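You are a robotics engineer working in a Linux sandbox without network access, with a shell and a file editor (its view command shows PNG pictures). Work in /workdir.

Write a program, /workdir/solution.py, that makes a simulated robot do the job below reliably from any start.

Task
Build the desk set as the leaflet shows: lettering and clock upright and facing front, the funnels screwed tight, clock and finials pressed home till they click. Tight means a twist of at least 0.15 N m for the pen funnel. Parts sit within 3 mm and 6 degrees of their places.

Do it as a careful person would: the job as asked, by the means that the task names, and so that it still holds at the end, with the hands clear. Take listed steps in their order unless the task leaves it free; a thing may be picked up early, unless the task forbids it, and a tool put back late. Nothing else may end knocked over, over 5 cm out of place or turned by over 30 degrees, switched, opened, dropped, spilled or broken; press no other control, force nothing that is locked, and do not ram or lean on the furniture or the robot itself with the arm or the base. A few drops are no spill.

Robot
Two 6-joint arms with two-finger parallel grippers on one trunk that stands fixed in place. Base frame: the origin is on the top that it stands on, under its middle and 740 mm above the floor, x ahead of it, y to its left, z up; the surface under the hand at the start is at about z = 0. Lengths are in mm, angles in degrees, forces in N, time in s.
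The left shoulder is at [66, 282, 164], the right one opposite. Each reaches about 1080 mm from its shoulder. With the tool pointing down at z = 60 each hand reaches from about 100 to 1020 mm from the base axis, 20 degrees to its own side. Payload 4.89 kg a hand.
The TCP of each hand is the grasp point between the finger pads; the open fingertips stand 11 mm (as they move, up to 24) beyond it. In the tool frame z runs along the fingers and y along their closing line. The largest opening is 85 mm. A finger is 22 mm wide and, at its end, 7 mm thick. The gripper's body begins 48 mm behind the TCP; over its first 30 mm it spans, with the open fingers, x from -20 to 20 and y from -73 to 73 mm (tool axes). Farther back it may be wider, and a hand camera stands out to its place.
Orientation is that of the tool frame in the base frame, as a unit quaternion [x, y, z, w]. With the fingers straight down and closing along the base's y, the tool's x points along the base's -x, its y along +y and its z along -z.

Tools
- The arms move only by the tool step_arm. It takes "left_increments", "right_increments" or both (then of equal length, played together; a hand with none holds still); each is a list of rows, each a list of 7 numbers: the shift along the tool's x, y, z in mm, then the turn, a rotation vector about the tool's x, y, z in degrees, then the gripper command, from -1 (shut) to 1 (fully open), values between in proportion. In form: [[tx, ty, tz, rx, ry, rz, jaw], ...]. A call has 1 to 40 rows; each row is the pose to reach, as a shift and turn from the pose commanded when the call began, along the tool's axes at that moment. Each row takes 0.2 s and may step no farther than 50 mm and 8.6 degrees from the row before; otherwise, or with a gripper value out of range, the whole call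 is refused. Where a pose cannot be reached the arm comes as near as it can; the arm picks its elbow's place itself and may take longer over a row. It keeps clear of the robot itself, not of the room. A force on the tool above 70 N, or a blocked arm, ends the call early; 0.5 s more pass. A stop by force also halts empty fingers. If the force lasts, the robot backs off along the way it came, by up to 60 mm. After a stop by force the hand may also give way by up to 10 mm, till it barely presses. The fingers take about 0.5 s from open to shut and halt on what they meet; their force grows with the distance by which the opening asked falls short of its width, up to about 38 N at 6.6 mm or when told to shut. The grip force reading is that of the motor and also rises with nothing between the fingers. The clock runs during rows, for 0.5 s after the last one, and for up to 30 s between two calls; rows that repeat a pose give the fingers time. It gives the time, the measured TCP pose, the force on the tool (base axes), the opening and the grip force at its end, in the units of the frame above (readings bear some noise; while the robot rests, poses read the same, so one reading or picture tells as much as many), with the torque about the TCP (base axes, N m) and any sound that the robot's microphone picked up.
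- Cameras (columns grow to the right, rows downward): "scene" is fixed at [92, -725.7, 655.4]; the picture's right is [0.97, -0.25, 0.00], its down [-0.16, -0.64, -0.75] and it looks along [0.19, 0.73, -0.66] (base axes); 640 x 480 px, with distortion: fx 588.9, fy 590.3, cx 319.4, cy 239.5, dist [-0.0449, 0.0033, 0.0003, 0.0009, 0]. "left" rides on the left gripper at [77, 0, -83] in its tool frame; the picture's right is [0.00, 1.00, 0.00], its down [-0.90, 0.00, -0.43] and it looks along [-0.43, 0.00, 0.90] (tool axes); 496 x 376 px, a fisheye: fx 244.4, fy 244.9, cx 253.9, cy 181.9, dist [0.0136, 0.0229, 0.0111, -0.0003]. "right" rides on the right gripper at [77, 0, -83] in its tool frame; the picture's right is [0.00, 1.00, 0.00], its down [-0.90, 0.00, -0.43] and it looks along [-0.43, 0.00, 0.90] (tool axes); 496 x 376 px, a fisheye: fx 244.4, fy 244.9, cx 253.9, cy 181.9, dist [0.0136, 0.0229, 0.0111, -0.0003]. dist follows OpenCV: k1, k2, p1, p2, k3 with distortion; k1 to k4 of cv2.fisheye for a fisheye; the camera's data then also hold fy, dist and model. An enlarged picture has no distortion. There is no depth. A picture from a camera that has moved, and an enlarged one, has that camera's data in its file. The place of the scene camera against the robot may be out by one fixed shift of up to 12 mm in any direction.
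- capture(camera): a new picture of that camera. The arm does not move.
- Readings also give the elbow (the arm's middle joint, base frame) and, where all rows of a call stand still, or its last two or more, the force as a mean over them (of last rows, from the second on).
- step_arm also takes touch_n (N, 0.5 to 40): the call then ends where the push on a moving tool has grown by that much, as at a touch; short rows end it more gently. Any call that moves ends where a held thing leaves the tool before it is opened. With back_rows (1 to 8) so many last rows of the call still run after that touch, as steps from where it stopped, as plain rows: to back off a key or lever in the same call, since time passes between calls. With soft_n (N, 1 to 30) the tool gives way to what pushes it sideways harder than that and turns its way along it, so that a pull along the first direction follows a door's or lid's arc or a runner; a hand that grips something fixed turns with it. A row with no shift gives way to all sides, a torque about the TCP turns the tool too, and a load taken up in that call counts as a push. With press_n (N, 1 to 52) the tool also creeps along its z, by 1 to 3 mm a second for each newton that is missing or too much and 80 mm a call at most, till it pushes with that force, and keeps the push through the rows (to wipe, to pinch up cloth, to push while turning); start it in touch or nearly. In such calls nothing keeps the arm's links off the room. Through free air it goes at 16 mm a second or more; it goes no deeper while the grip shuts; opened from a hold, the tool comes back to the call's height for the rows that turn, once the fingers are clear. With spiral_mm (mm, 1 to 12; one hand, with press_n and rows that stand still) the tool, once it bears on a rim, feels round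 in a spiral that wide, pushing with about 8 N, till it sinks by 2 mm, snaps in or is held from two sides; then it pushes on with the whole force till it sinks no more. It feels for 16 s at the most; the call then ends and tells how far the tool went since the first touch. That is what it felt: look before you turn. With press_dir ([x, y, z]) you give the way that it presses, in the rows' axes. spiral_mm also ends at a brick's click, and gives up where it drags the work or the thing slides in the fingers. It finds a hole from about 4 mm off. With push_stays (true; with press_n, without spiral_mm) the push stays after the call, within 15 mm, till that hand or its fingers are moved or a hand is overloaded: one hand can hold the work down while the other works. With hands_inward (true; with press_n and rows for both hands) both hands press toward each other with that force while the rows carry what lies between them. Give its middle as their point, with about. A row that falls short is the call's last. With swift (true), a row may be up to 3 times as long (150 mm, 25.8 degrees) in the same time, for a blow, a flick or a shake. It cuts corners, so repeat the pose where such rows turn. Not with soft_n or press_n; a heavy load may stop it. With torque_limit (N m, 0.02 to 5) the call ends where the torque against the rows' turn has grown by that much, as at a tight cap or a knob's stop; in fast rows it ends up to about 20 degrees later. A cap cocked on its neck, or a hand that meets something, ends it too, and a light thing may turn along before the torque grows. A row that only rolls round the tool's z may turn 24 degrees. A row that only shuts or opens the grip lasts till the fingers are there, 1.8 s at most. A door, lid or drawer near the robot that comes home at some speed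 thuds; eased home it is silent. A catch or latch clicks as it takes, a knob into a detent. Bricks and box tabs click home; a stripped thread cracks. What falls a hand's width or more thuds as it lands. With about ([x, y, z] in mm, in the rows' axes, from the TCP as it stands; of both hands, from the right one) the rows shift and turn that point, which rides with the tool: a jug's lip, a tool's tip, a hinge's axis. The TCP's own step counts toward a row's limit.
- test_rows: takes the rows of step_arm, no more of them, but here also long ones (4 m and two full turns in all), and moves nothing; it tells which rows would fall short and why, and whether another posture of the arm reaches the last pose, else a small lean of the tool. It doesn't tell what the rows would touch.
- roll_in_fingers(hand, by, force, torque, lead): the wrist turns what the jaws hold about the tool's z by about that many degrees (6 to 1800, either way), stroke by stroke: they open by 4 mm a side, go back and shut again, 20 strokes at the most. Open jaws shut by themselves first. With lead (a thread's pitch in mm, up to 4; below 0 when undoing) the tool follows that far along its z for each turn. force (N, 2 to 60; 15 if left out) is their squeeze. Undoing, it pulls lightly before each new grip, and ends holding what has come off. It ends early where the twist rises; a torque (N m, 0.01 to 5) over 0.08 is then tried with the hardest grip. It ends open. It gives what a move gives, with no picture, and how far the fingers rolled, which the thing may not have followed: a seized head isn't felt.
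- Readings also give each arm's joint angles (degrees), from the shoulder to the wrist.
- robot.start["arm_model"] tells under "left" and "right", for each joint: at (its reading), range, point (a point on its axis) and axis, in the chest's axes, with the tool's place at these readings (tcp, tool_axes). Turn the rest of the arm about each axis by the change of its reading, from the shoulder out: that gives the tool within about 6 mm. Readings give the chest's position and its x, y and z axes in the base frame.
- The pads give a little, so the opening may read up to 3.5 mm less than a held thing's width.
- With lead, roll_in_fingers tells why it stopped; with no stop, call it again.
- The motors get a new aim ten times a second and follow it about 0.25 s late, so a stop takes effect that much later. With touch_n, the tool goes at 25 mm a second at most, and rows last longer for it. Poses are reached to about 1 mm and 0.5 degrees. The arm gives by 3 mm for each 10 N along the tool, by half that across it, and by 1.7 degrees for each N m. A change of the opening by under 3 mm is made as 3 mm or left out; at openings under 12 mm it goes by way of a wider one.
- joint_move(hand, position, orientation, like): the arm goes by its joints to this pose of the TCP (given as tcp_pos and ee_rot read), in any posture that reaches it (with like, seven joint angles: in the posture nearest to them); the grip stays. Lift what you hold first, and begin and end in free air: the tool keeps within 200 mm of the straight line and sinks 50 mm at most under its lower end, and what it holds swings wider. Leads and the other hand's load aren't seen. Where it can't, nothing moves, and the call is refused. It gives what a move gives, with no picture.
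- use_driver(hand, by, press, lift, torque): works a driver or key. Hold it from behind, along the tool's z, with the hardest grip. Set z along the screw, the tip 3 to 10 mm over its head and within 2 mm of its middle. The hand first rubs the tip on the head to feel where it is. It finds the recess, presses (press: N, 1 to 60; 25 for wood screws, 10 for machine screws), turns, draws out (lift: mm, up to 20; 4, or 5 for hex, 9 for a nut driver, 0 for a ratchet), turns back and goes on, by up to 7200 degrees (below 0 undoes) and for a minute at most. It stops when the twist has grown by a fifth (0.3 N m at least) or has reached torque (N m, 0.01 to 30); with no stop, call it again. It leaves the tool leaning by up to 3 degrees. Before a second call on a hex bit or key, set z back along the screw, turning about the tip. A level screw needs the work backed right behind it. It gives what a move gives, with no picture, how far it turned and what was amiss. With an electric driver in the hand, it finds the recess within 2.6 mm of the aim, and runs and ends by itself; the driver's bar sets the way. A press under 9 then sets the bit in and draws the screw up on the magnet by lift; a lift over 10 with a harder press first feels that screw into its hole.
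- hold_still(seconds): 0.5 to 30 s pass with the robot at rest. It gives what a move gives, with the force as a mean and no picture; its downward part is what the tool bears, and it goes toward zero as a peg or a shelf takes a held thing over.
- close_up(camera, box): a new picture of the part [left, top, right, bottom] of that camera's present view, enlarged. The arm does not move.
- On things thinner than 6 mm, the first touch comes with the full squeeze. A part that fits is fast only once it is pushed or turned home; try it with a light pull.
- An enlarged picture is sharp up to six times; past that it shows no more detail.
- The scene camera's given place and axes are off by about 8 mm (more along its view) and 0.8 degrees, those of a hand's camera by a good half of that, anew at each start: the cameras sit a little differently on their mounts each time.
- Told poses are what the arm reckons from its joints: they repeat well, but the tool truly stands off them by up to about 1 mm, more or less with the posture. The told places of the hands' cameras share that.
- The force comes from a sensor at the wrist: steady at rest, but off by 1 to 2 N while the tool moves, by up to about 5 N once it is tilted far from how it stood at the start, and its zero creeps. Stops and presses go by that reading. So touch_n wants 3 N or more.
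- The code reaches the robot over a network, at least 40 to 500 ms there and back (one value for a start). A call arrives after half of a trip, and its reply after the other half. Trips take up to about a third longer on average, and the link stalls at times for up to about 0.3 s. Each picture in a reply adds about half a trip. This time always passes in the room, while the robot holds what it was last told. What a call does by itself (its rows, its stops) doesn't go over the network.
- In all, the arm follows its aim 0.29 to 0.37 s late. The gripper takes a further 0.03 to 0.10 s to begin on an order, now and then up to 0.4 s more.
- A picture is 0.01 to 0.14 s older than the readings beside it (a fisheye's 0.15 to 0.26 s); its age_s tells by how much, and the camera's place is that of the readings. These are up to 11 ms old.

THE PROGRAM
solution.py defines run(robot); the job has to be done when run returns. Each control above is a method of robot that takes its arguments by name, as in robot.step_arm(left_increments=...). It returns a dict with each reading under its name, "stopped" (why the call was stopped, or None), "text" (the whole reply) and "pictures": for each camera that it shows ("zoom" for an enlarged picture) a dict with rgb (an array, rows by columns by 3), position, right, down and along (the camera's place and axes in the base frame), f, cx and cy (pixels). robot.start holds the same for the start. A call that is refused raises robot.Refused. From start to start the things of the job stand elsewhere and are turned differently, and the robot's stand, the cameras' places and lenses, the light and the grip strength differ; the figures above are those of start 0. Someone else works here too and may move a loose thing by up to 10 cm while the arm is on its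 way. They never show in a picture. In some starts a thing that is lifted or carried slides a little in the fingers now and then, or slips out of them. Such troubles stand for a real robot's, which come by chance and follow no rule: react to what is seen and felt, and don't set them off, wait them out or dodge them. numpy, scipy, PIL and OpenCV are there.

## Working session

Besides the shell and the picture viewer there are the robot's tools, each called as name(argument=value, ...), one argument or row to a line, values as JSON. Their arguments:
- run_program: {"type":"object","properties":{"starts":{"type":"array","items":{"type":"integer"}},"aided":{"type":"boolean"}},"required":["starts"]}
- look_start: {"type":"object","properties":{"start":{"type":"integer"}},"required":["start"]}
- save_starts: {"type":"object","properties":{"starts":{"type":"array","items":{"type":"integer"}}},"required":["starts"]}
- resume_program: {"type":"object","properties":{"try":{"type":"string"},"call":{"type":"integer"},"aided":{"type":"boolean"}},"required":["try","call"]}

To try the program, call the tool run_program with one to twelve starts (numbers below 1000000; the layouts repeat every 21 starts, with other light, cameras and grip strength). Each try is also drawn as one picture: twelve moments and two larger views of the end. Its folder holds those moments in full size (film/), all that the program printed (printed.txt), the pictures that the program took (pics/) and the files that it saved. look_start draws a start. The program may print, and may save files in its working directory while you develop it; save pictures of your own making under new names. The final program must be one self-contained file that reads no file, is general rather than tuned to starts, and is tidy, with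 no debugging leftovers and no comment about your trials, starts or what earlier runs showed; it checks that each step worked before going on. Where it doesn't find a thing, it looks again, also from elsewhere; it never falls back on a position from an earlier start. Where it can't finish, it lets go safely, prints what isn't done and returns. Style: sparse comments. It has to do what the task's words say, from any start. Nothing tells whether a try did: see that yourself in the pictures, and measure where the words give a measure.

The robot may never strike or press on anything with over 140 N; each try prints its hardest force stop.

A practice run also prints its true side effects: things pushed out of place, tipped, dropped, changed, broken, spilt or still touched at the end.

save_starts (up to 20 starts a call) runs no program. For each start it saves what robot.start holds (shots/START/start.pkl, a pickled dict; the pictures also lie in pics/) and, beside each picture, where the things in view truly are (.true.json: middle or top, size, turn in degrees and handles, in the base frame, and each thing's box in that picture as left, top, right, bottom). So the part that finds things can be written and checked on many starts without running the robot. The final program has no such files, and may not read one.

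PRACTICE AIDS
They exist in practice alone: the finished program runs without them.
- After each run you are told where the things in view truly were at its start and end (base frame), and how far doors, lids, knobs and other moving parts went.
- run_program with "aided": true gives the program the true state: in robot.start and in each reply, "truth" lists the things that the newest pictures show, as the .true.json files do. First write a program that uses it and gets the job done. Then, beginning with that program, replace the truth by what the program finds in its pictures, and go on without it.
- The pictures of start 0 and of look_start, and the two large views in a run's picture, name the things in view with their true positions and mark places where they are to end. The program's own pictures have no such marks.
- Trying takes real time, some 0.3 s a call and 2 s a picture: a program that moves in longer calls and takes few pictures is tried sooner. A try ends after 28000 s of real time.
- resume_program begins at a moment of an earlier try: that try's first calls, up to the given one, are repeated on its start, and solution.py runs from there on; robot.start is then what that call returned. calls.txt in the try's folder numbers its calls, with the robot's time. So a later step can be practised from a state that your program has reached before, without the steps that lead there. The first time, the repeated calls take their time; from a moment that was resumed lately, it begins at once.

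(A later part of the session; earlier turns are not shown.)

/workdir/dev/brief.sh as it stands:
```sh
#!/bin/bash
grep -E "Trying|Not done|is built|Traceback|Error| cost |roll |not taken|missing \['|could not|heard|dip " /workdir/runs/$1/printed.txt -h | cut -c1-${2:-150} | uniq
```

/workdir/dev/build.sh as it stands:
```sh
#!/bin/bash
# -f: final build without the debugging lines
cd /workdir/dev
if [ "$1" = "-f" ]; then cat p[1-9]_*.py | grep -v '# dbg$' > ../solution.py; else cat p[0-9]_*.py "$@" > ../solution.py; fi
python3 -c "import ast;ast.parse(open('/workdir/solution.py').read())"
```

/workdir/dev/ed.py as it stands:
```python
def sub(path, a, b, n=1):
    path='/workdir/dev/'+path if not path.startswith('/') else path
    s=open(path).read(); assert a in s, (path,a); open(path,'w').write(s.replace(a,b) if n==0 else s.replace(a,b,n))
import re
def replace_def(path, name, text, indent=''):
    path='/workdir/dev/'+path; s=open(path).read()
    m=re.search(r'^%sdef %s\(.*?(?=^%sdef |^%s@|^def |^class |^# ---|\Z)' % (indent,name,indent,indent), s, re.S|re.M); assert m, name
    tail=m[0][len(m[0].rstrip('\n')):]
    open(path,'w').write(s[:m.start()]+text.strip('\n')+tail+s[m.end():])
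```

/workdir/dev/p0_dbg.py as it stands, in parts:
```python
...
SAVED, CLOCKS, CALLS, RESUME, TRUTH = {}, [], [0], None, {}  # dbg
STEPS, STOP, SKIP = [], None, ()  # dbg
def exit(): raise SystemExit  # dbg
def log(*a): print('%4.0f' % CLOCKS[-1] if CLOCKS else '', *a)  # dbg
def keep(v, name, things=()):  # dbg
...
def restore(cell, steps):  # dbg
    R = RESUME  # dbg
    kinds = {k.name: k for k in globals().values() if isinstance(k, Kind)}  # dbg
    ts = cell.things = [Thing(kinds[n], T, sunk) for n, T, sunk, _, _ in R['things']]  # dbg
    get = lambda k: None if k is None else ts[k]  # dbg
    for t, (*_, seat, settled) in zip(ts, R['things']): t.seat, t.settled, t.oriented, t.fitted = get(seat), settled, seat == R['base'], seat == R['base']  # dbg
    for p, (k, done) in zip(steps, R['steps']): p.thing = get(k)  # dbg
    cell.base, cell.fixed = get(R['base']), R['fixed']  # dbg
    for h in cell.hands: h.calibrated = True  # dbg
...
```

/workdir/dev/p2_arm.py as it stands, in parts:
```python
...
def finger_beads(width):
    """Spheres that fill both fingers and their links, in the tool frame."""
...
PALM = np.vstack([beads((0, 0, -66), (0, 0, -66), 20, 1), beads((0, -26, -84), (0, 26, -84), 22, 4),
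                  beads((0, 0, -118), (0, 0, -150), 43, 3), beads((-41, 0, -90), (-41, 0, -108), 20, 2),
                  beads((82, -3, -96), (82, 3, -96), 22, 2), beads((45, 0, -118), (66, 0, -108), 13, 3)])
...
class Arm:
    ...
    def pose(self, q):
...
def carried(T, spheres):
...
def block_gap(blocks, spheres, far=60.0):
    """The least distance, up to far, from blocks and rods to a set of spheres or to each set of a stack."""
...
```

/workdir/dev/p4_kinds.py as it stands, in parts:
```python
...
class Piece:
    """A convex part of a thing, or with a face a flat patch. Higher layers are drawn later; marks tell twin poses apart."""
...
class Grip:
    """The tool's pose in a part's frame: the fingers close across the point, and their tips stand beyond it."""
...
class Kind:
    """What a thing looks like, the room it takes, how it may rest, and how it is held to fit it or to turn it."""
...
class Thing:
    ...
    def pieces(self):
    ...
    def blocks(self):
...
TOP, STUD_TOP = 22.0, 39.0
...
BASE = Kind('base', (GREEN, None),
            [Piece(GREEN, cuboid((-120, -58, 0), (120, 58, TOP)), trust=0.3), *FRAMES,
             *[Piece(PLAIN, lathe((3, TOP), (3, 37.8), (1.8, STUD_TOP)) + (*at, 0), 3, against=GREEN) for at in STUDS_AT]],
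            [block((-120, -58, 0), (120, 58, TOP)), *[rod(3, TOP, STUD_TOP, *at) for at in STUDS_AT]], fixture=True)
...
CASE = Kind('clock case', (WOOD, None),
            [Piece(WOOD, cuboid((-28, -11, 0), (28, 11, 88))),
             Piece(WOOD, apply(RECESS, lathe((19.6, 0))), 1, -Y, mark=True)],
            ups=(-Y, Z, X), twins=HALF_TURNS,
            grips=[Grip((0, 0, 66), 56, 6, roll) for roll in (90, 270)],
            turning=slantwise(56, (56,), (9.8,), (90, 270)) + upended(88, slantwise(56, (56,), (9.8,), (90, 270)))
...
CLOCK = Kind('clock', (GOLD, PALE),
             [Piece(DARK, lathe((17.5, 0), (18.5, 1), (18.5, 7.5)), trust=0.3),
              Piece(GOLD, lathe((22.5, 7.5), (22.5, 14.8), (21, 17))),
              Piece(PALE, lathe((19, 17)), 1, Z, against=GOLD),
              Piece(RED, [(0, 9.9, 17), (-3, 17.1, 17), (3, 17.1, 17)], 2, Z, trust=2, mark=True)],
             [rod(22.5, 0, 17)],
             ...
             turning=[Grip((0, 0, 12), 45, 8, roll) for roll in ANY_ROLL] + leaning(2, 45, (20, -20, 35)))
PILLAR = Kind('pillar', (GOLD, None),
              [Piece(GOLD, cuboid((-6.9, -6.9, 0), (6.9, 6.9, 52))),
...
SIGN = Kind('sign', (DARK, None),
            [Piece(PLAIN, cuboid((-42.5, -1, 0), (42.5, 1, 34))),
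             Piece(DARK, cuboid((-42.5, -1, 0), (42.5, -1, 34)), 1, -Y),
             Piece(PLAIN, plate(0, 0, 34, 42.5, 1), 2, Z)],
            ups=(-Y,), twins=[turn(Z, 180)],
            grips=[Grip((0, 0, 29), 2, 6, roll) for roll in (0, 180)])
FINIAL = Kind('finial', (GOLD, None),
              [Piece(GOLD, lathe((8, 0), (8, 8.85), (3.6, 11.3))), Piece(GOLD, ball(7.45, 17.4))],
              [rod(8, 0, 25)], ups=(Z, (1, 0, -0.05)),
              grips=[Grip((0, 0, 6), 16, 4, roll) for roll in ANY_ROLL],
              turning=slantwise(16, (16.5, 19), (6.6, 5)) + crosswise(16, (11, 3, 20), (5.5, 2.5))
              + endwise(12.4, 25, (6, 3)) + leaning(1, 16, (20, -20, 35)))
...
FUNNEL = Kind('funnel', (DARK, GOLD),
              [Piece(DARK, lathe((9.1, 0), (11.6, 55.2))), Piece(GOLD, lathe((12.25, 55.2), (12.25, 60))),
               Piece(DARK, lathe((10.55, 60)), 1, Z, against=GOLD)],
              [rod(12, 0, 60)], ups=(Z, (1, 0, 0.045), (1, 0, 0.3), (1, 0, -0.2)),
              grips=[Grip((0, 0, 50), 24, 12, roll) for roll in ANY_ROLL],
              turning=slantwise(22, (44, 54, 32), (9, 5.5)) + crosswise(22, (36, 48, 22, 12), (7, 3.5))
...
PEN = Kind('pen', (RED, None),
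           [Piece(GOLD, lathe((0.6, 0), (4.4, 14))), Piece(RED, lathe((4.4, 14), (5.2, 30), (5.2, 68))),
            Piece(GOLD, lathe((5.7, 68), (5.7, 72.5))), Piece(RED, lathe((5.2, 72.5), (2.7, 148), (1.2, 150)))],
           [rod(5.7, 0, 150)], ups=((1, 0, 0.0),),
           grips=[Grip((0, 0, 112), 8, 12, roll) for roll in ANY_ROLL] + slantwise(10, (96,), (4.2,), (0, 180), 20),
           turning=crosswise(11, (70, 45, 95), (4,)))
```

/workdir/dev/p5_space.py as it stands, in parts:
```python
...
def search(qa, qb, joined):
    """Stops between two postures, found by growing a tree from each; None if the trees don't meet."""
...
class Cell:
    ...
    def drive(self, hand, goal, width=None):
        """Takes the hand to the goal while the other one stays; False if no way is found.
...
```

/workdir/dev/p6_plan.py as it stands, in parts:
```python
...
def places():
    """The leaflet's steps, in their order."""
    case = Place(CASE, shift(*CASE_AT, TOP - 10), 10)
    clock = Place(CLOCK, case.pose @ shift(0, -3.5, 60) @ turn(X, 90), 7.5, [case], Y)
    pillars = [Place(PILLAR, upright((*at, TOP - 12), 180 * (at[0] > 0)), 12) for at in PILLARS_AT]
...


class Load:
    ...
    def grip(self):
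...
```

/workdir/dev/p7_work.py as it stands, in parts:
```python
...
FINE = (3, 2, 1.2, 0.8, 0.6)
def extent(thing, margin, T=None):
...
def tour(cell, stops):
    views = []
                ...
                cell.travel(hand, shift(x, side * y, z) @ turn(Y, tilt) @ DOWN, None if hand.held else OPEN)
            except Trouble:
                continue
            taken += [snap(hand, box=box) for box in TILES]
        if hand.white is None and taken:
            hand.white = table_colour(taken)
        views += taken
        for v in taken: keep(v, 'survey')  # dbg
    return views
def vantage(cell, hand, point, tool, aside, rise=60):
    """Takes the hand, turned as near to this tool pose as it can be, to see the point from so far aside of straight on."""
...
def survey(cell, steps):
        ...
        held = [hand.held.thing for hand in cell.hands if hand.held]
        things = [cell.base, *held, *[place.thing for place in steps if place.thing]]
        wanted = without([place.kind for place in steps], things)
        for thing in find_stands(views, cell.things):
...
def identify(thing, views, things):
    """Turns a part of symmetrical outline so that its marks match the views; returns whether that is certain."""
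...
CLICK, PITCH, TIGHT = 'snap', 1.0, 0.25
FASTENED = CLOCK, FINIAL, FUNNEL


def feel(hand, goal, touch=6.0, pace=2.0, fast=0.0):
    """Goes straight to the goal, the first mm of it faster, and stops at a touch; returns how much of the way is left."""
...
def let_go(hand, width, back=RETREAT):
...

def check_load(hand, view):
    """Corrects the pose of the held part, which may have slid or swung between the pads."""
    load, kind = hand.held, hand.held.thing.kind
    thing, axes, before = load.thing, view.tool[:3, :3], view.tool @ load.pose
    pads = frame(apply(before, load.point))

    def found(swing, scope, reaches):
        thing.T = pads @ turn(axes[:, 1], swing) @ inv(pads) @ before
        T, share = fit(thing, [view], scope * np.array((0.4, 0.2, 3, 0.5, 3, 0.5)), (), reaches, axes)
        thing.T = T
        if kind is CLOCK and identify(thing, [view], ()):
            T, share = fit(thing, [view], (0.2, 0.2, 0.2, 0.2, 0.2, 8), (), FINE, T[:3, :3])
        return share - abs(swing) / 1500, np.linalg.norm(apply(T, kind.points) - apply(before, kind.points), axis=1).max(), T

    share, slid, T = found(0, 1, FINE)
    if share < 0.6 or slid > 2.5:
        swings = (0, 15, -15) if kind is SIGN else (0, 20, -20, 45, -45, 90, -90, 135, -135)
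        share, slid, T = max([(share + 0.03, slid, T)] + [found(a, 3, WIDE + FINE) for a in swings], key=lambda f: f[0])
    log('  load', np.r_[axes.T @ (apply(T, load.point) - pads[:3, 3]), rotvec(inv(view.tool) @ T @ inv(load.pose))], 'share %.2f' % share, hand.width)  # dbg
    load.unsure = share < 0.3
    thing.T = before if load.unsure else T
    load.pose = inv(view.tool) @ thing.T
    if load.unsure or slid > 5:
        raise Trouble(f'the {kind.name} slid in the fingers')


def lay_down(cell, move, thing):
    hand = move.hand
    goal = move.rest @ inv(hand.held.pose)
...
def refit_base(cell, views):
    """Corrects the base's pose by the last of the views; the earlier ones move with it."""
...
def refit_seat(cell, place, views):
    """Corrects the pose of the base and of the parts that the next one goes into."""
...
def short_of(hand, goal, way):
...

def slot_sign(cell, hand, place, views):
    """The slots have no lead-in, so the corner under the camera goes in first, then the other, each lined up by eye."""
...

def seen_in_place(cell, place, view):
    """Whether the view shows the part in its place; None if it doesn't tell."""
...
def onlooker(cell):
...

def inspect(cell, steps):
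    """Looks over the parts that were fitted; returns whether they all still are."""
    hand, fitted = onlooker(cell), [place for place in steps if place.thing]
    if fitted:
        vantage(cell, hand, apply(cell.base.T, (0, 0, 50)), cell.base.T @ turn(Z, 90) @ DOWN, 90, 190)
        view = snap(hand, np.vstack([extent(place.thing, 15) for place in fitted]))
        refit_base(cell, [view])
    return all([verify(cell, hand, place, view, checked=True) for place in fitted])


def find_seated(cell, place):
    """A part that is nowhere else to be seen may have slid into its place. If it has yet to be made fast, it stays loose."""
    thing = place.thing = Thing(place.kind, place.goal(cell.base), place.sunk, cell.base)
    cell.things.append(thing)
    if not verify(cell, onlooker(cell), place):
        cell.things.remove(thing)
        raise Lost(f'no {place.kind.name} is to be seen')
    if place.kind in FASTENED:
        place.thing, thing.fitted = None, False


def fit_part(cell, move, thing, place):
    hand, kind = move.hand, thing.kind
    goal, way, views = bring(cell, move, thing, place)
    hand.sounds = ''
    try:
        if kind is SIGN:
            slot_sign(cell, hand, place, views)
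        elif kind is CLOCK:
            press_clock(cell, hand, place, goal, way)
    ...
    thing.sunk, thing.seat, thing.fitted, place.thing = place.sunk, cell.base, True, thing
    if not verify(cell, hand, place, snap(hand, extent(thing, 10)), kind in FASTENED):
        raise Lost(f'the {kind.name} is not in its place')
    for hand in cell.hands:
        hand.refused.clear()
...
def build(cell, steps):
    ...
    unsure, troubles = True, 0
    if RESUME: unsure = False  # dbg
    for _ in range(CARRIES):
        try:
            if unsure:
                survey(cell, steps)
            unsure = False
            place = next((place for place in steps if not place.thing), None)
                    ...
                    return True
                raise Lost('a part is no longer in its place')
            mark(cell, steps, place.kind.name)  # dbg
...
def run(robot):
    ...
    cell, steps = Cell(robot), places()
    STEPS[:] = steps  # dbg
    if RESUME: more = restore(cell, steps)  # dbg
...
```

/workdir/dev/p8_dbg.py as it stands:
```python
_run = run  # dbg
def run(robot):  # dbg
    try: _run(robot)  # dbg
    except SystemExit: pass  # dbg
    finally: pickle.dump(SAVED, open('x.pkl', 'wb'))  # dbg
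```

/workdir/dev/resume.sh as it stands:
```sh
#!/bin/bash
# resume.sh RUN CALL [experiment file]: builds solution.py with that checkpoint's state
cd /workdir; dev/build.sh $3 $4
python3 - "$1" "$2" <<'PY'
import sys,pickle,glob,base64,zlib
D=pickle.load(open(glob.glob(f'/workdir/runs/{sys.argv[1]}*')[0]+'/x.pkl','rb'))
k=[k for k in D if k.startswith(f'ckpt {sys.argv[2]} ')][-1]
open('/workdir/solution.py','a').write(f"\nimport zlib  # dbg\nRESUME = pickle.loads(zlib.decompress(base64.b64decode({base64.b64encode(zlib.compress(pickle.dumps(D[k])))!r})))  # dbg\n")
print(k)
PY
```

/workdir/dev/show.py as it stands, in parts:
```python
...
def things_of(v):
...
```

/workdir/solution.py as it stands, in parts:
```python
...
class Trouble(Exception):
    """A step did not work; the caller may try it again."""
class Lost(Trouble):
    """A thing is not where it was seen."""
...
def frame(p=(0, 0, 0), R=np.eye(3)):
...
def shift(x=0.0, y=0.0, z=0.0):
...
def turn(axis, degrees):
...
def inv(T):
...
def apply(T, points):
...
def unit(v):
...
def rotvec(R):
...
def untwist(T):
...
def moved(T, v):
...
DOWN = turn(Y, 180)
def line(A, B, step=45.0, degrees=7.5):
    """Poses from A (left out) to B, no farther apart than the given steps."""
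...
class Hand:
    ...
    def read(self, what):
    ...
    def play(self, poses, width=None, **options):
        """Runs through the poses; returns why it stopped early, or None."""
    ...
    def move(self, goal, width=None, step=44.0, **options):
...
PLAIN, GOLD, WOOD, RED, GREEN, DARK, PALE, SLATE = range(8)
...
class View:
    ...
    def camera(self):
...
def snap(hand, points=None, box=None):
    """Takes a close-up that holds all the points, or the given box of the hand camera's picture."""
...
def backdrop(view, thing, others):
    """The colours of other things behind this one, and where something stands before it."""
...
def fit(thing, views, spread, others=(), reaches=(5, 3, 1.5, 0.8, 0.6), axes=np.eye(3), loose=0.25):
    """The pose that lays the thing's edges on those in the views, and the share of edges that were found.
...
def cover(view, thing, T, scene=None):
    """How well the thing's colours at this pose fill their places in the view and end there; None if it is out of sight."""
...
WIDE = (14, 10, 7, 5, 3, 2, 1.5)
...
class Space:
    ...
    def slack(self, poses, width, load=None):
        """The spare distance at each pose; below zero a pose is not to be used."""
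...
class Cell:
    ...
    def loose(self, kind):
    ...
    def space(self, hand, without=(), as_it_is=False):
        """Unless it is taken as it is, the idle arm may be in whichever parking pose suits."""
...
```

```bash
cd /workdir && head -48 runs/032_start12/printed.txt | cut -c1-125
```

```text
 ckpt 254 held sign
 464   load [ 2.33 -0.38 -8.13 -0.39 -1.59  0.58] share 0.91 2.0
trouble the sign slid in the fingers
 464 ckpt 259 held sign
 468   load [ 0.13 -0.03 -0.13 -0.11  0.25  0.04] share 0.89 2.0
 470   load [ 0.1   0.1   0.9  -0.25  1.21 -0.14] share 0.93 2.0
 470   corner 1 0 [42.18  0.16  2.65]
 470       est-true sign [3.31 0.14 7.04] tilt 7.9/8.0 pil [ 45.66 -32.89] 0.0 pil [-45.69 -33.22] 0.0
 472   dip stopped in row 6 ( [41.95 -0.22  1.15] [0.1 0.1 1.3] [0.04 0.03 0.01]
 472       est-true sign [ 3.08 -0.25  7.54] tilt 7.9/8.0 pil [ 45.66 -32.89] 0.0 pil [-45.69 -33.22] 0.0
 474   load [ 0.3  -0.01  0.39  0.22  1.37 -0.04] share 0.91 2.0
 474   corner 1 0.55 [41.93  1.56  2.42]
 474       est-true sign [ 3.9  -0.55  6.98] tilt 8.2/9.0 pil [ 45.84 -32.41] 0.0 pil [-45.51 -32.77] 0.0
 476   load [ 0.38  0.   -0.52  0.05  0.58 -0.12] share 0.95 2.0
 476   corner 1 0.55 [41.77  0.42  2.61]
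 476       est-true sign [ 5.05 -0.04  6.71] tilt 9.1/11.0 pil [ 45.97 -32.58] 0.0 pil [-45.38 -32.95] 0.0
 480   dip stopped in row 13  [41.89  0.61 -1.89] [0.  0.1 1. ] [-0.03  0.01 -0.02]
 480       est-true sign [5.17 0.15 7.21] tilt 9.1/11.0 pil [ 45.97 -32.58] 0.0 pil [-45.38 -32.95] 0.0
 481   load [ 0.16 -0.01 -0.27  0.01  0.1   0.01] share 0.88 2.0
 481   corner 1 -0.55 [41.09 -0.1   2.04]
 481       est-true sign [4.62 0.39 7.44] tilt 9.5/11.0 pil [ 45.88 -32.65] 0.0 pil [-45.47 -33.  ] 0.0
 483   load [-0.11 -0.01  0.12 -0.03 -0.27  0.05] share 0.90 2.0
 483   corner 1 -0.55 [40.35 -1.16  1.76]
 483       est-true sign [5.14 0.43 7.35] tilt 9.7/11.0 pil [ 45.83 -32.79] 0.0 pil [-45.52 -33.11] 0.0
 485   load [-0.03 -0.    0.08  0.03 -0.03 -0.01] share 0.92 2.0
 485   corner 1 -0.55 [40.7  -0.97  2.16]
 485       est-true sign [ 4.49 -0.07  7.47] tilt 9.5/11.0 pil [ 45.68 -32.72] 0.0 pil [-45.67 -33.04] 0.0
 489   dip stopped in row 12  [40.59 -0.65 -2.34] [0.  0.8 1.1] [-0.09  0.    0.  ]
 489       est-true sign [4.45 0.2  7.07] tilt 9.6/11.0 pil [ 45.68 -32.72] 0.0 pil [-45.67 -33.04] 0.0
 491   load [ 0.2   0.02 -0.26  0.03  0.31 -0.05] share 0.85 2.0
 491   corner 1 0 [41.86  0.07  2.03]
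 491       est-true sign [ 5.13 -0.42  7.07] tilt 9.0/11.0 pil [ 45.9  -32.56] 0.0 pil [-45.45 -32.93] 0.0
 494   dip stopped in row 12  [41.75  0.38 -1.68] [-0.3  0.4  1.4] [-0.01 -0.03  0.02]
 494       est-true sign [ 5.09 -0.12  7.47] tilt 9.1/11.0 pil [ 45.9  -32.56] 0.0 pil [-45.45 -32.93] 0.0
 496   load [ 0.36 -0.05 -0.6  -0.15  0.5  -0.03] share 0.88 2.0
 496   corner 1 1.1 [41.87  0.58  2.86]
 496       est-true sign [ 5.3  -0.08  7.97] tilt 9.0/12.0 pil [ 45.76 -32.5 ] 0.0 pil [-45.59 -32.84] 0.0
 498   load [ 0.1  -0.02 -0.14  0.22  0.1   0.02] share 0.91 2.0
 498   corner 1 1.1 [41.4   1.86  2.7 ]
 498       est-true sign [5.82 0.37 7.88] tilt 9.1/12.0 pil [ 45.7  -32.58] 0.0 pil [-45.65 -32.91] 0.0
 500   load [ 0.26  0.04 -0.46 -0.14  0.33 -0.03] share 0.93 2.0
 500   corner 1 1.1 [41.07  0.62  2.86]
 500       est-true sign [6.75 0.2  8.16] tilt 9.3/12.0 pil [ 45.6  -32.75] 0.0 pil [-45.75 -33.09] 0.0
 503   dip stopped in row 11  [41.27  0.6  -1.64] [-0.4  0.4  1. ] [-0.03 -0.03 -0.01]
 503       est-true sign [6.95 0.19 7.66] tilt 9.3/12.0 pil [ 45.6  -32.75] 0.0 pil [-45.75 -33.09] 0.0
 505   load [ 0.14 -0.04 -0.17  0.05  0.05  0.04] share 0.87 2.0
 505   corner 1 -1.1 [41.29 -1.2   2.04]
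 505       est-true sign [ 7.06 -0.25  8.69] tilt 9.8/13.0 pil [ 45.86 -32.67] 0.0 pil [-45.49 -32.99] 0.0
```

```bash
cd /workdir
cat > /tmp/r1.py <<'E'
import re,glob,numpy as np
np.set_printoptions(precision=2,suppress=True,linewidth=200)
arr=lambda s:np.array(re.search(r'\[([^\]]*)\]',s)[1].split(),float)
R={}
for f in sorted(glob.glob('runs/02[789]_*/printed.txt')+glob.glob('runs/031_*/printed.txt')):
    kind=load=last=None
    for l in open(f):
        if 'ckpt' in l and 'held' in l: kind=l.split('held ')[1].strip(); load=last=None
        elif ' load ' in l: load=arr(l)
        elif ' slid ' in l and 'short' in l: last=arr(l)
        elif 'verify' in l and load is not None and last is not None:
            R.setdefault(kind,[]).append(np.r_[load,last]); load=last=None
for k,v in R.items():
    v=np.array(v); L={'pillar':42,'clock case':66,'finial':6,'rosette':4,'funnel':50,'pen':112}[k]
    v=v[np.abs(v[:,:3]).max(1)<4]
    fx=v[:,0]+np.radians(v[:,4])*L
    print(k,len(v),'load mean',v[:,:6].mean(0),'sd',v[:,:6].std(0),'\n   footx %.2f+-%.2f'%(fx.mean(),fx.std()),'final',v[:,6:9].mean(0),v[:,6:9].std(0),'slope x %.2f z %.2f'%(np.polyfit(fx,v[:,6],1)[0],np.polyfit(v[:,2],v[:,8],1)[0]))
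E
python3 /tmp/r1.py; cat > /tmp/g.py <<'E'
from load import *
st=places(); bl=[b for p in st[:4] for b in Thing(p.kind,p.pose).blocks()]
for z in (29,26,23,20):
    T=st[4].pose@Grip((0,0,z),2,6,0).tool
    print(z,[round(float(block_gap(bl,carried(T,finger_beads(w)))),1) for w in (2,6,11,14)], round(float(block_gap(bl,carried(T,PALM))),1))
E
./py /tmp/g.py
```

```text
clock case 18 load mean [-0.31  0.09  0.42  0.03  0.1   0.05] sd [0.46 0.37 0.63 0.13 0.12 0.14] 
   footx -0.20+-0.47 final [-0.6   0.15  1.13] [0.46 0.47 0.41] slope x -0.14 z 0.24
pillar 28 load mean [-0.01  0.16 -0.29  0.01  0.07  0.16] sd [0.1  0.29 0.83 0.26 0.97 0.18] 
   footx 0.04+-0.73 final [0.36 0.01 0.18] [0.89 0.54 0.79] slope x 0.88 z 0.35
finial 22 load mean [ 0.28  0.29 -0.24  0.12 -3.3   0.  ] sd [0.13 0.35 0.83 0.61 1.67 0.06] 
   footx -0.07+-0.15 final [-0.02 -0.25 -1.41] [0.59 0.56 1.02] slope x -0.16 z 1.16
rosette 19 load mean [ 0.02  0.23 -0.14 -0.07  0.04 -0.  ] sd [0.27 0.31 0.6  0.1  0.35 0.01] 
   footx 0.02+-0.28 final [ 0.14  0.02 -0.61] [0.42 0.32 0.83] slope x -0.06 z 1.18
funnel 19 load mean [ 0.09  0.18 -0.25  0.06  0.22  0.  ] sd [0.31 0.23 0.25 0.31 0.31 0.01] 
   footx 0.28+-0.31 final [ 0.01  0.08 -3.83] [1.03 0.44 0.88] slope x -0.73 z 1.67
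pen 18 load mean [0.2  0.19 0.28 0.19 0.59 0.  ] sd [0.1  0.34 0.62 0.53 0.27 0.01] 
   footx 1.35+-0.58 final [-0.17  0.11 -0.81] [0.56 0.45 0.56] slope x 0.19 z 0.71
29 [7.0, 5.1, 2.9, 1.6] 39.7
26 [5.9, 4.2, 1.8, 0.4] 36.9
23 [3.8, 2.5, 1.2, 0.0] 34.2
20 [2.2, 0.7, -1.0, -1.9] 31.5
```

```bash
cd /workdir && cat > /tmp/e4.py <<'E'
from ed import *
W='p7_work.py'
replace_def(W,'check_load','''
def check_load(hand, view):
    """Corrects the pose of the held part. Only if that fits clearly better is it taken to have slid or swung."""
    load, kind = hand.held, hand.held.thing.kind
    thing, axes, before = load.thing, view.tool[:3, :3], view.tool @ load.pose
    pads = frame(apply(before, load.point))

    def found(swing, spread, reaches, handicap):
        thing.T = pads @ turn(axes[:, 1], swing) @ inv(pads) @ before
        if kind is SIGN:
            spread = np.multiply(spread, (2, 1, 0.01, 1, 1, 5))
        thing.T, share = fit(thing, [view], spread, (), reaches, axes)
        if kind is CLOCK and identify(thing, [view], ()):
            thing.T, share = fit(thing, [view], (0.2, 0.2, 0.2, 0.2, 0.2, 8), (), FINE, thing.T[:3, :3])
        return share - handicap, np.linalg.norm(apply(thing.T, kind.points) - apply(before, kind.points), axis=1).max(), thing.T

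    fits = [found(0, (0.4, 0.2, 0.3, 0.1, 0.1, 0.1), FINE, 0), found(0, (0.4, 0.2, 3, 0.5, 3, 0.5), FINE, 0.08)]
    if max(share for share, _, _ in fits) < 0.6 or fits[0][1] > 1.5 or fits[1][1] > 3:
        swings = (0, 15, -15) if kind is SIGN else (0, 20, -20, 45, -45, 90, -90, 135, -135)
        fits += [found(a, (1.2, 0.6, 9, 1.5, 9, 1.5), WIDE + FINE, 0.1 + abs(a) / 1500) for a in swings]
    share, slid, T = max(fits, key=lambda f: f[0])
    log('  load', np.r_[axes.T @ (apply(T, load.point) - pads[:3, 3]), rotvec(inv(view.tool) @ T @ inv(load.pose))], 'shares', np.array([f[0] for f in fits[:3]]), hand.width)  # dbg
    load.unsure = share < 0.25
    thing.T = before if load.unsure else T
    load.pose = inv(view.tool) @ thing.T
    if load.unsure or slid > 5:
        raise Trouble(f'the {kind.name} slid in the fingers')
''')
replace_def(W,'slot_sign','''
def gauge_sign(cell, hand, place):
    """Seen edge-on, the sign doesn't show how far it hangs out of the fingers, so it is set down on a pillar's pin."""
    load, level = hand.held, place.goal(cell.base)[:3, :3]
    under_pads = apply(inv(load.pose), (0, 0, 0)) * X
    goals = [frame(apply(host.thing.T, PILLAR.high * Z), level) @ frame(-under_pads) @ inv(load.pose) for host in place.hosts]
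    goal = max(goals, key=lambda goal: cell.space(hand, as_it_is=True).slack(goal, 2))
    if hand.move(moved(goal, 13 * Z), step=15):
        raise Trouble('the hand does not get over the pillar')
    hang = feel(hand, moved(goal, -7 * Z), 3.5, 0.8) - 7
    hand.move(moved(hand.T, 12 * Z))
    if hang < -6:
        raise Trouble('the sign does not meet the pin')
    ray = max(apply(load.pose, [(42.5, 0, 17), (-42.5, 0, 17)]), key=lambda end: end[0]) - hand.lens[:3, 3]
    load.pose = moved(load.pose, ray * (hang - 0.3) / ray[2])
    log('  gauge', hang)  # dbg


def slot_sign(cell, hand, place, views):
    """The slots have no lead-in, so the corner under the camera goes in first, then the other, each lined up by eye."""
    load, sign = hand.held, hand.held.thing
    near = int(np.sign(load.pose[0, 0]))
    area = np.vstack([extent(host.thing, 2) for host in place.hosts])

    def mouths(end):
        middle = place.goal(cell.base) @ shift(z=place.depth)
        return middle @ shift(apply(inv(middle) @ place.hosts[end > 0].thing.T, (5, 0, 52))[0] - end * 41)

    def aim(end, lean, reach, height, aside=0.0):
        near_corner = shift(near * reach, aside * (end == near), height) @ turn(Z, end * aside / 1.48 * (end != near))
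        return mouths(end) @ near_corner @ turn(Y, near * lean) @ shift(-near * 42.5) @ inv(load.pose)

    def corner(end):
        return apply(inv(mouths(end)) @ hand.T @ load.pose, (end * 42.5, 0, 0))

    def line_up(end, pose, aside):
        for _ in range(3):
            goal = aim(end, *pose, aside)
            hand.play([moved(goal, 3 * Z), moved(goal, 1.5 * Z), goal])
            view = snap(hand, np.vstack([area, extent(sign, 3, hand.T @ load.pose)]))
            if end == near:
                check_load(hand, view)
            refit_seat(cell, place, views + [view])
            keep(view, 'sign corner', cell.things)  # dbg
            log('  corner', end, aside, corner(end))  # dbg
            if abs(corner(end)[1] - aside) < 0.25 and corner(end)[2] < 4:
                break

    def dips(end):
        depth, hinge = corner(end)[2] + 3.5, hand.T @ load.pose @ shift(near * 42.5)
        goal = moved(hand.T, -depth * Z) if end == near else hinge @ turn(Y, -near * depth / 1.48) @ inv(hinge) @ hand.T
        why = hand.play(line(hand.T, goal, 0.5, 0.3), touch_n=3)
        log('  dip', why and why[:18], corner(end), hand.read('force'), hand.read('wrist_torque'))  # dbg
        return not why or corner(end)[2] < -1.8

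    gauge_sign(cell, hand, place)
    hand.move(aim(near, 9.5, 41, 14), step=15)
    for end, pose in (near, (9.5, 41, 2)), (-near, (5, 42.9, -5.4)):
        for aside in 0, 0.55, -0.55, 0, 1.1, -1.1, 1.6, -1.6:
            line_up(end, pose, aside)
            if dips(end):
                break
        else:
            raise Trouble('the sign does not find its slots')
        if end == near:
            hand.move(aim(end, 9.5, 41.3, -5.4))
    goal = aim(-near, 0, 42.8, -place.depth)
    hand.move(moved(goal, (place.depth - 11) * Z), step=2, touch_n=4)
    all(hand.play(line(hand.T, goal, 2.0), soft_n=1, touch_n=5) and short_of(hand, goal, -Z) > 3 for _ in range(3))
    log('  down', untwist(inv(goal) @ hand.T), hand.read('force'))  # dbg
    if short_of(hand, goal, -Z) > 12:
        raise Trouble('the sign does not go down')
''')
replace_def(W,'seen_in_place','''
def judge(cell, place, view):
    """What the view tells of the part in its place; where it shows the part, the part's pose is set."""
    thing, goal = place.thing, place.goal(cell.base)
    if thing.kind is SIGN and abs(unit(view.camera[:3, 3] - thing.middle) @ goal[:3, 1]) < 0.25:
        return UNCLEAR
    before, thing.T = thing.T, goal
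    keep(view, f'{thing.kind.name} done', cell.things)  # dbg
    T, share = fit(thing, [view], (0.5, 0.5, 1.5, 1.5, 1.5, 2), cell.things, FINE)
    far, far_share = fit(thing, [view], (1, 1, 5, 4, 4, 2), cell.things, WIDE[2:] + FINE)
    if far_share > max(share + 0.15, 0.55):
        T, share = far, far_share
    off = untwist(inv(goal @ frame(thing.pivot)) @ T @ frame(thing.pivot))
    colour = cover(view, thing, goal, backdrop(view, thing, cell.things))
    log('  verify', thing.kind.name, off, 'share %.2f' % share, 'far %.2f' % far_share, 'cover', colour and round(colour, 2))  # dbg
    if share < 0.4:
        thing.T = before
        return GONE if colour is not None and colour < 0.2 else UNCLEAR
    thing.T = T
    degrees = {PEN: 8, CASED_CLOCK: 2.6}.get(thing.kind, 5)
    return HOME if np.linalg.norm(off[:3]) < 2.8 and np.linalg.norm(off[3:]) < degrees else ASKEW
''')
replace_def(W,'verify','''
def verify(cell, hand, place, view=None, free=True):
    """Looks at the part in its place, from more sides if need be; two looks must speak against it.

    A part that is gone is forgotten. One that sits askew counts as loose again if it is free to be lifted.
    """
    thing, looks = place.thing, [judge(cell, place, view)] if view else []
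    for turned in 90, 20, 160:
        if HOME in looks:
            break
        try:
            vantage(cell, hand, thing.middle, cell.base.T @ turn(Z, turned) @ DOWN, 110, 70)
        except Trouble:
            continue
        view = snap(hand, extent(thing, 30))
        refit_base(cell, [view])
        looks.append(judge(cell, place, view))
    against = [look for look in looks if look in (ASKEW, GONE)]
    verdict = HOME if HOME in looks else min(against) if len(against) > 1 else UNCLEAR
    thing.fitted = verdict != GONE and not (verdict == ASKEW and free)
    if not thing.fitted:
        place.thing = None
    elif verdict == ASKEW:
        print(f'The {thing.kind.name} looks askew, but can no longer be moved.')
    if verdict == GONE:
        cell.things.remove(thing)
    elif thing.fitted and verdict != HOME:
        thing.T = place.goal(cell.base)
    return verdict
''')
replace_def(W,'inspect','''
def inspect(cell, steps):
    """Looks over the parts that were fitted; returns whether they all still are."""
    hand, fitted = onlooker(cell), [place for place in steps if place.thing]
    if fitted:
        vantage(cell, hand, apply(cell.base.T, (0, 0, 50)), cell.base.T @ turn(Z, 90) @ DOWN, 90, 190)
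        view = snap(hand, np.vstack([extent(place.thing, 15) for place in fitted]))
        refit_base(cell, [view])
    for place in fitted:
        if all(host.thing for host in place.hosts):
            verify(cell, hand, place, view, free=place.kind in (CASE, CASED_CLOCK, PEN))
        else:
            place.thing = cell.things.remove(place.thing)
    return all(place.thing for place in fitted)
''')
replace_def(W,'find_seated','''
def find_seated(cell, place):
    """A part that is nowhere else to be seen may have slid into its place. If it has yet to be made fast, it stays loose."""
    thing = place.thing = Thing(place.kind, place.goal(cell.base), place.sunk, cell.base)
    cell.things.append(thing)
    if verify(cell, onlooker(cell), place, free=place.kind is not CLOCK) in (GONE, UNCLEAR):
        place.thing, cell.things = None, [t for t in cell.things if t is not thing]
        raise Lost(f'no {place.kind.name} is to be seen')
    if place.kind in (FINIAL, FUNNEL):
        place.thing, thing.fitted = None, False


def unite(cell, steps):
    """Once the clock has clicked in, it and its case are one part."""
    case, clock = steps[0], steps.pop(1)
    cell.things.remove(clock.thing)
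    case.kind = case.thing.kind = CASED_CLOCK
    verify(cell, onlooker(cell), case)
''')
sub(W,'''    except Trouble:
        if hand.move(moved(hand.T, -way * (place.standoff - short_of(hand, goal, way))), step=5, touch_n=9):
            let_go(hand, move.grip.release)
            raise Lost(f'the {kind.name} is stuck')
        raise
''','''    except Trouble:
        if CLICK not in hand.sounds or kind not in (CLOCK, FINIAL):
            if hand.move(moved(hand.T, -way * (place.standoff - short_of(hand, goal, way))), step=5, touch_n=9):
                let_go(hand, move.grip.release)
                raise Lost(f'the {kind.name} is stuck')
            raise
''')
sub(W,'''    if not verify(cell, hand, place, snap(hand, extent(thing, 10)), kind in FASTENED):
        raise Lost(f'the {kind.name} is not in its place')
''','''    verdict = verify(cell, hand, place, snap(hand, extent(thing, 10)), free=kind not in (CLOCK, FINIAL, FUNNEL))
    if not thing.fitted:
        raise (Lost if verdict == GONE else Trouble)(f'the {kind.name} is not in its place')
''')
sub(W,'''FASTENED = CLOCK, FINIAL, FUNNEL
''','''HOME, ASKEW, GONE, UNCLEAR = range(4)
''')
sub(W,'''        things = [cell.base, *held, *[place.thing for place in steps if place.thing]]
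''','''        seated = [t for t in cell.things if t.seat is cell.base and t.sunk > 0 and t not in cell.mirages]
        things = [cell.base, *held, *seated]
''')
sub(W,'''            unsure = False
            place = next(''','''            unsure = False
            if steps[1].kind is CLOCK and steps[1].thing:
                unite(cell, steps)
                unsure = not steps[0].thing
                continue
            place = next(''')
sub(W,'''                raise Lost('a part is no longer in its place')''','''                raise Lost('a part is no longer in its place')''')
sub('p4_kinds.py','''PILLAR = Kind(''','''CLOCK_IN_CASE = shift(0, -3.5, 60) @ turn(X, 90)
CASED_CLOCK = Kind('cased clock', (WOOD, PALE),
                   [CASE.pieces[0], *[Piece(p.colour, apply(CLOCK_IN_CASE, p.points), p.layer, -Y if p.layer else None, against=p.against)
                                      for p in CLOCK.pieces[1:]]],
                   CASE.blocks + [(CLOCK_IN_CASE @ T, half) for T, half in CLOCK.blocks], ups=(-Y, Z, X), grips=CASE.grips,
                   turning=[grip for grip in CASE.turning if grip.width > 45])
PILLAR = Kind(''')
sub('p6_plan.py','case.pose @ shift(0, -3.5, 60) @ turn(X, 90)','case.pose @ CLOCK_IN_CASE')
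sub('p0_dbg.py','''    for p, (k, done) in zip(steps''','''    if len(R['steps']) < len(steps): steps.pop(1); steps[0].kind = CASED_CLOCK  # dbg
    for p, (k, done) in zip(steps''')
sub(W,'    STEPS[:] = steps  # dbg','    globals()["STEPS"] = steps  # dbg')
E
./py /tmp/e4.py && dev/build.sh && grep -n "FASTENED\|seen_in_place\|checked" solution.py; cat > /tmp/t2.py <<'E'
from show import *
import types
# merged kind on saved views: leaning (031_7) and upright (031_4)
for run in ('031_start7','031_start4','029_start5','029_start10','029_start11'):
    V,H=load(f'/workdir/runs/{run}/x.pkl')
    ks=[k for k in V if 'clock done' in k or 'sign done' in k][:7]
    print(run)
    for k in ks:
        v=V[k]; ts=things_of(v); base=[t for t in ts if t.kind is BASE][0]
        ts=[t for t in ts if t.kind not in (CLOCK,CASE)]
        p=places()[0]; p.kind=CASED_CLOCK; p.thing=Thing(CASED_CLOCK,p.goal(base),TOP,base)
        cell=types.SimpleNamespace(base=base,things=ts+[p.thing]); v.hand.name='x'; v.hand.white=v.hand.white
        print(k[:9],end=''); r=judge(cell,p,v)
        if r: print('      ->',r)
E
./py /tmp/t2.py 2>&1 | cut -c1-130 | head -50
```

```text
031_start7
033 clock   verify cased clock [ 0.35 -0.19  0.39  0.22  0.2   0.23] share 0.94 far 0.94 cover 0.69
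053 sign    verify cased clock [-0.01 -0.43  1.27 -8.48 -0.36 -0.55] share 0.66 far 0.66 cover 0.11
      -> 1
076 clock   verify cased clock [ 0.11 -0.14 -0.72  0.35 -0.36 -0.36] share 0.14 far 0.21 cover 0.17
      -> 2
077 clock   verify cased clock [-0.28 -0.03  1.06 -8.63 -0.11 -0.22] share 0.86 far 0.86 cover 0.22
      -> 1
078 clock   verify cased clock [0.02 0.03 0.62 0.2  0.18 0.14] share 0.07 far 0.17 cover 0.02
      -> 2
079 clock   verify cased clock [ 0.01  0.06  1.18  0.47 -0.12  0.85] share 0.06 far 0.14 cover 0.01
      -> 2
082 sign    verify cased clock [-0.03 -0.55  1.67 -8.48 -0.35 -0.68] share 0.69 far 0.69 cover 0.11
      -> 1
031_start4
034 clock   verify cased clock [ 0.23 -0.49  0.07  0.03  0.07  0.13] share 0.96 far 0.96 cover 0.49
057 sign    verify cased clock [ 0.34 -0.48  1.68 -8.54  0.18  0.1 ] share 0.87 far 0.87 cover 0.25
      -> 1
109 clock   verify cased clock [ 0.17 -0.76 -1.28  0.29  0.35  0.27] share 0.80 far 0.79 cover 0.71
114 sign    verify cased clock [ 0.31 -0.31  0.24 -0.31  0.17  0.12] share 0.87 far 0.87 cover 0.35
146 clock   verify cased clock [ 0.19 -0.52 -0.6   1.1   0.89 -0.03] share 0.63 far 0.62 cover 0.68
147 clock   verify cased clock [ 0.39 -0.09  0.07 -0.67  0.22  0.08] share 0.78 far 0.81 cover 0.7
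148 clock   verify cased clock [ 0.2   0.08  0.16 -0.26  0.52  0.2 ] share 0.63 far 0.63 cover 0.7
029_start5
033 clock   verify cased clock [ 0.07 -0.15  0.59  0.26 -0.04  0.33] share 0.89 far 0.89 cover 0.45
058 sign    verify cased clock [-0.02 -0.18 -0.1  -0.17 -0.26  0.43] share 0.44 far 0.42 cover None
125 clock   verify cased clock [-0.04 -0.65 -1.47  0.82 -0.24  0.13] share 0.77 far 0.73 cover 0.66
130 sign    verify cased clock [ 0.11 -0.21 -0.84 -0.11  0.18  0.31] share 0.73 far 0.71 cover 0.73
029_start10
037 clock   verify cased clock [-0.32 -0.31 -0.29 -0.14 -0.09 -0.06] share 0.82 far 0.80 cover 0.28
060 sign    verify cased clock [-0.03 -0.35 -0.43 -0.02 -0.29  0.09] share 0.45 far 0.47 cover None
114 clock   verify cased clock [-0.09 -0.69 -0.77  1.   -0.22 -0.09] share 0.78 far 0.77 cover 0.68
119 sign    verify cased clock [-0.12 -0.39 -0.31  0.47 -0.29 -0.17] share 0.76 far 0.75 cover 0.75
029_start11
033 clock   verify cased clock [ 0.42 -0.23  0.34  0.3   0.13 -0.43] share 0.89 far 0.89 cover 0.5
055 sign    verify cased clock [-0.06 -0.32  0.03 -0.11  0.03 -0.19] share 0.49 far 0.49 cover None
182 clock   verify cased clock [-0.1  -0.49 -0.4   0.78 -0.3  -0.81] share 0.69 far 0.67 cover 0.73
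187 sign    verify cased clock [-0.04 -0.41 -0.58  0.72 -0.2  -0.63] share 0.68 far 0.67 cover 0.73
188 sign    verify cased clock [-0.15 -0.41  0.33 -0.16 -0.17 -0.78] share 0.74 far 0.73 cover 0.23
```

```bash
cd /workdir && cat > /tmp/e5.py <<'E'
from ed import *
W='p7_work.py'
sub(W,'''    far, far_share = fit(thing, [view], (1, 1, 5, 4, 4, 2), cell.things, WIDE[2:] + FINE)
    if far_share > max(share + 0.15, 0.55):
        T, share = far, far_share
    off = untwist(inv(goal @ frame(thing.pivot)) @ T @ frame(thing.pivot))
''','''    pivot = frame(thing.pivot)
    for lean in (0, 8, -8) if thing.kind in (CASE, CASED_CLOCK) else (0,):
        thing.T = goal @ pivot @ turn(X, lean) @ inv(pivot)
        far, far_share = fit(thing, [view], (1, 1, 5, 4, 4, 2), cell.things, WIDE[2:] + FINE)
        if far_share > max(share + 0.15, 0.55):
            T, share = far, far_share
    thing.T, off = goal, untwist(inv(goal @ pivot) @ T @ pivot)
''')
sub(W,"'far %.2f' % far_share, ","")
sub(W,'''            place.thing = cell.things.remove(place.thing)
''','''            cell.things.remove(place.thing)
            place.thing = None
''')
E
./py /tmp/e5.py && dev/build.sh && ./py /tmp/t2.py 2>&1 | cut -c1-130 | head -14; dev/resume.sh 031_start12 254 x_sign.py
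```

```text
031_start7
033 clock   verify cased clock [ 0.35 -0.19  0.39  0.22  0.2   0.23] share 0.94 cover 0.69
053 sign    verify cased clock [-0.01 -0.43  1.27 -8.48 -0.36 -0.55] share 0.66 cover 0.11
      -> 1
076 clock   verify cased clock [-0.3  -0.01  0.54 -8.58 -0.09 -0.16] share 0.84 cover 0.17
      -> 1
077 clock   verify cased clock [-0.28 -0.03  1.06 -8.63 -0.11 -0.22] share 0.86 cover 0.22
      -> 1
078 clock   verify cased clock [-0.48  0.02  0.92 -8.36  0.51  0.27] share 0.73 cover 0.02
      -> 1
079 clock   verify cased clock [-0.08 -0.09  1.14 -8.29 -0.57 -0.28] share 0.71 cover 0.01
      -> 1
082 sign    verify cased clock [-0.03 -0.55  1.67 -8.48 -0.35 -0.68] share 0.69 cover 0.11
      -> 1
ckpt 254 held sign
```

resume_program(
  try="031_start12",
  call=254,
  aided=true,
)

```text
start 12: the program ran to its end; ended at 512 s after 32 calls; force stops 0; side effects: none; picture: runs/033_start12/film.png
truly, at the start (base frame, mm): marble base middle [290.0, -62.0, 20.0], turned 95.0 degrees; brass rosette middle [132.0, -289.0, 5.0], turned 156.0 degrees; desk pen middle [251.0, 184.0, 81.0], turned -107.0 degrees; slotted pillar middle [108.0, 231.0, 51.0], turned -107.0 degrees; brass rosette middle [257.0, -237.0, 17.0], turned 10.0 degrees; desk pen middle [237.0, 132.0, 81.0], turned -107.0 degrees; slotted pillar middle [92.0, 177.0, 51.0], turned 163.0 degrees; engraved sign middle [172.0, 182.0, 41.0], turned -107.0 degrees; clock case middle [87.0, -158.0, 11.0], turned -85.0 degrees; pen funnel middle [335.0, -236.0, 23.0], turned -51.0 degrees; ball finial middle [194.0, -257.0, 25.0], turned -90.0 degrees; pen funnel middle [334.0, -313.0, 42.0], turned -90.0 degrees; ball finial middle [185.0, -296.0,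 19.0], turned -23.0 degrees; clock insert middle [370.0, -395.0, 9.0], turned 66.0 degrees; desk set leaflet middle [531.0, 44.0, 133.0], turned -82.0 degrees; desk set rack middle [172.0, 182.0, 18.0], turned -107.0 degrees
truly, at the end (base frame, mm): marble base middle [290.0, -62.0, 20.0], turned 95.0 degrees; brass rosette middle [132.0, -289.0, 5.0], turned 156.0 degrees; desk pen middle [251.0, 184.0, 81.0], turned -107.0 degrees; slotted pillar middle [320.0, -13.0, 39.0], turned -85.0 degrees; brass rosette middle [257.0, -237.0, 17.0], turned 10.0 degrees; desk pen middle [237.0, 132.0, 81.0], turned -107.0 degrees; slotted pillar middle [328.0, -104.0, 39.0], turned 95.0 degrees; engraved sign middle [324.0, -58.0, 43.0], turned 95.0 degrees; clock case middle [264.0, -64.0, 56.0], turned 94.0 degrees; pen funnel middle [335.0, -236.0, 23.0], turned -51.0 degrees; ball finial middle [194.0, -257.0, 25.0], turned -90.0 degrees; pen funnel middle [334.0, -313.0, 42.0], turned -90.0 degrees; ball finial middle [185.0, -296.0, 19.0], turned -23.0 degrees; clock insert middle [276.0, -63.0, 72.0], turned 94.0 degrees; desk set leaflet middle [531.0, 44.0, 133.0], turned -82.0 degrees; trim board middle [264.0, -285.0, 11.0], turned -90.0 degrees
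 ckpt 254 held sign
 463   load [ 0.09 -0.02 -0.   -0.05  0.    0.42] shares [0.86 0.77] 2.0
 470   feel stopped in row 21 (right hand): the force on the tool changed by as much as was asked; the commanded pose now lies on the row's line, as far along as the tool got left 6.51 off [ 0.42  0.38 -6.52 -0.2   0.1   0.18] F [-0.2 -0.3  0.7] 
 472   gauge -0.49107799938223096
 475   load [ 0.27 -0.   -0.   -0.05  0.01  0.01] shares [0.8  0.72] 2.0
 475   corner 1 0 [40.93 -0.17  1.92]
 475       est-true sign [ 0.62 -0.28  1.52] tilt 9.5/9.0 pil [ 45.66 -32.73] 0.0 pil [-45.69 -33.1 ] 0.0
 478   dip None [41.21 -0.39 -3.08] [-0.4 -0.2  0.9] [ 0.08 -0.02  0.02]
 478       est-true sign [ 0.9  -0.5   1.52] tilt 9.5/9.0 pil [ 45.66 -32.73] 0.0 pil [-45.69 -33.1 ] 0.0
 481   corner -1 0 [-41.56   0.27   2.1 ]
 481       est-true sign [ 0.15 -1.03  1.  ] tilt 5.2/5.0 pil [ 46.71 -32.61] 1.0 pil [-45.64 -32.85] 0.0
 483   corner -1 0 [-41.56  -0.13   1.8 ]
 483       est-true sign [ 0.02 -0.96  0.9 ] tilt 5.0/5.0 pil [ 46.78 -32.69] 1.0 pil [-45.56 -32.96] 0.0
 486   dip None [-41.83  -0.46  -3.57] [-0.4 -0.6  0.4] [ 0.08 -0.04 -0.01]
 486       est-true sign [-0.11 -0.36  1.35] tilt 1.2/1.0 pil [ 45.79 -32.61] 0.0 pil [-45.56 -32.96] 1.0
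 491   down [ 0.01 -0.27 -0.52  0.4   0.15  0.13] [-0.1 -0.6  0.8]
 491       est-true sign [ 0.15 -0.75  1.37] tilt 0.4/1.0 pil [ 45.79 -32.61] 0.0 pil [-45.56 -32.96] 0.0
 512   verify sign [ 0.19  0.15  0.26  0.47 -0.37 -0.03] share 0.85 cover 0.47
```

```bash
cd /workdir && cat > /tmp/e6.py <<'E'
from ed import *
sub('p7_work.py','(hang - 0.3)','(hang + 0.5)')
sub('p0_dbg.py',"def log(*a): print('%4.0f' % CLOCKS[-1] if CLOCKS else '', *a)  # dbg","""import builtins, io  # dbg
LOG = io.StringIO()  # dbg
def log(*a): builtins.print('%4.0f' % CLOCKS[-1] if CLOCKS else '', *a, file=LOG if CALLS[0] else None)  # dbg
def print(*a): log(*a); CALLS[0] and builtins.print('%4.0f' % CLOCKS[-1] if CLOCKS else '', *a)  # dbg""")
sub('p8_dbg.py',"finally: pickle.dump(SAVED, open('x.pkl', 'wb'))","finally: pickle.dump(SAVED, open('x.pkl', 'wb')); open('log.txt', 'w').write(LOG.getvalue())")
E
./py /tmp/e6.py && dev/build.sh && sed -i 's/printed.txt/log.txt/' dev/brief.sh
```

```text
(no output)
```

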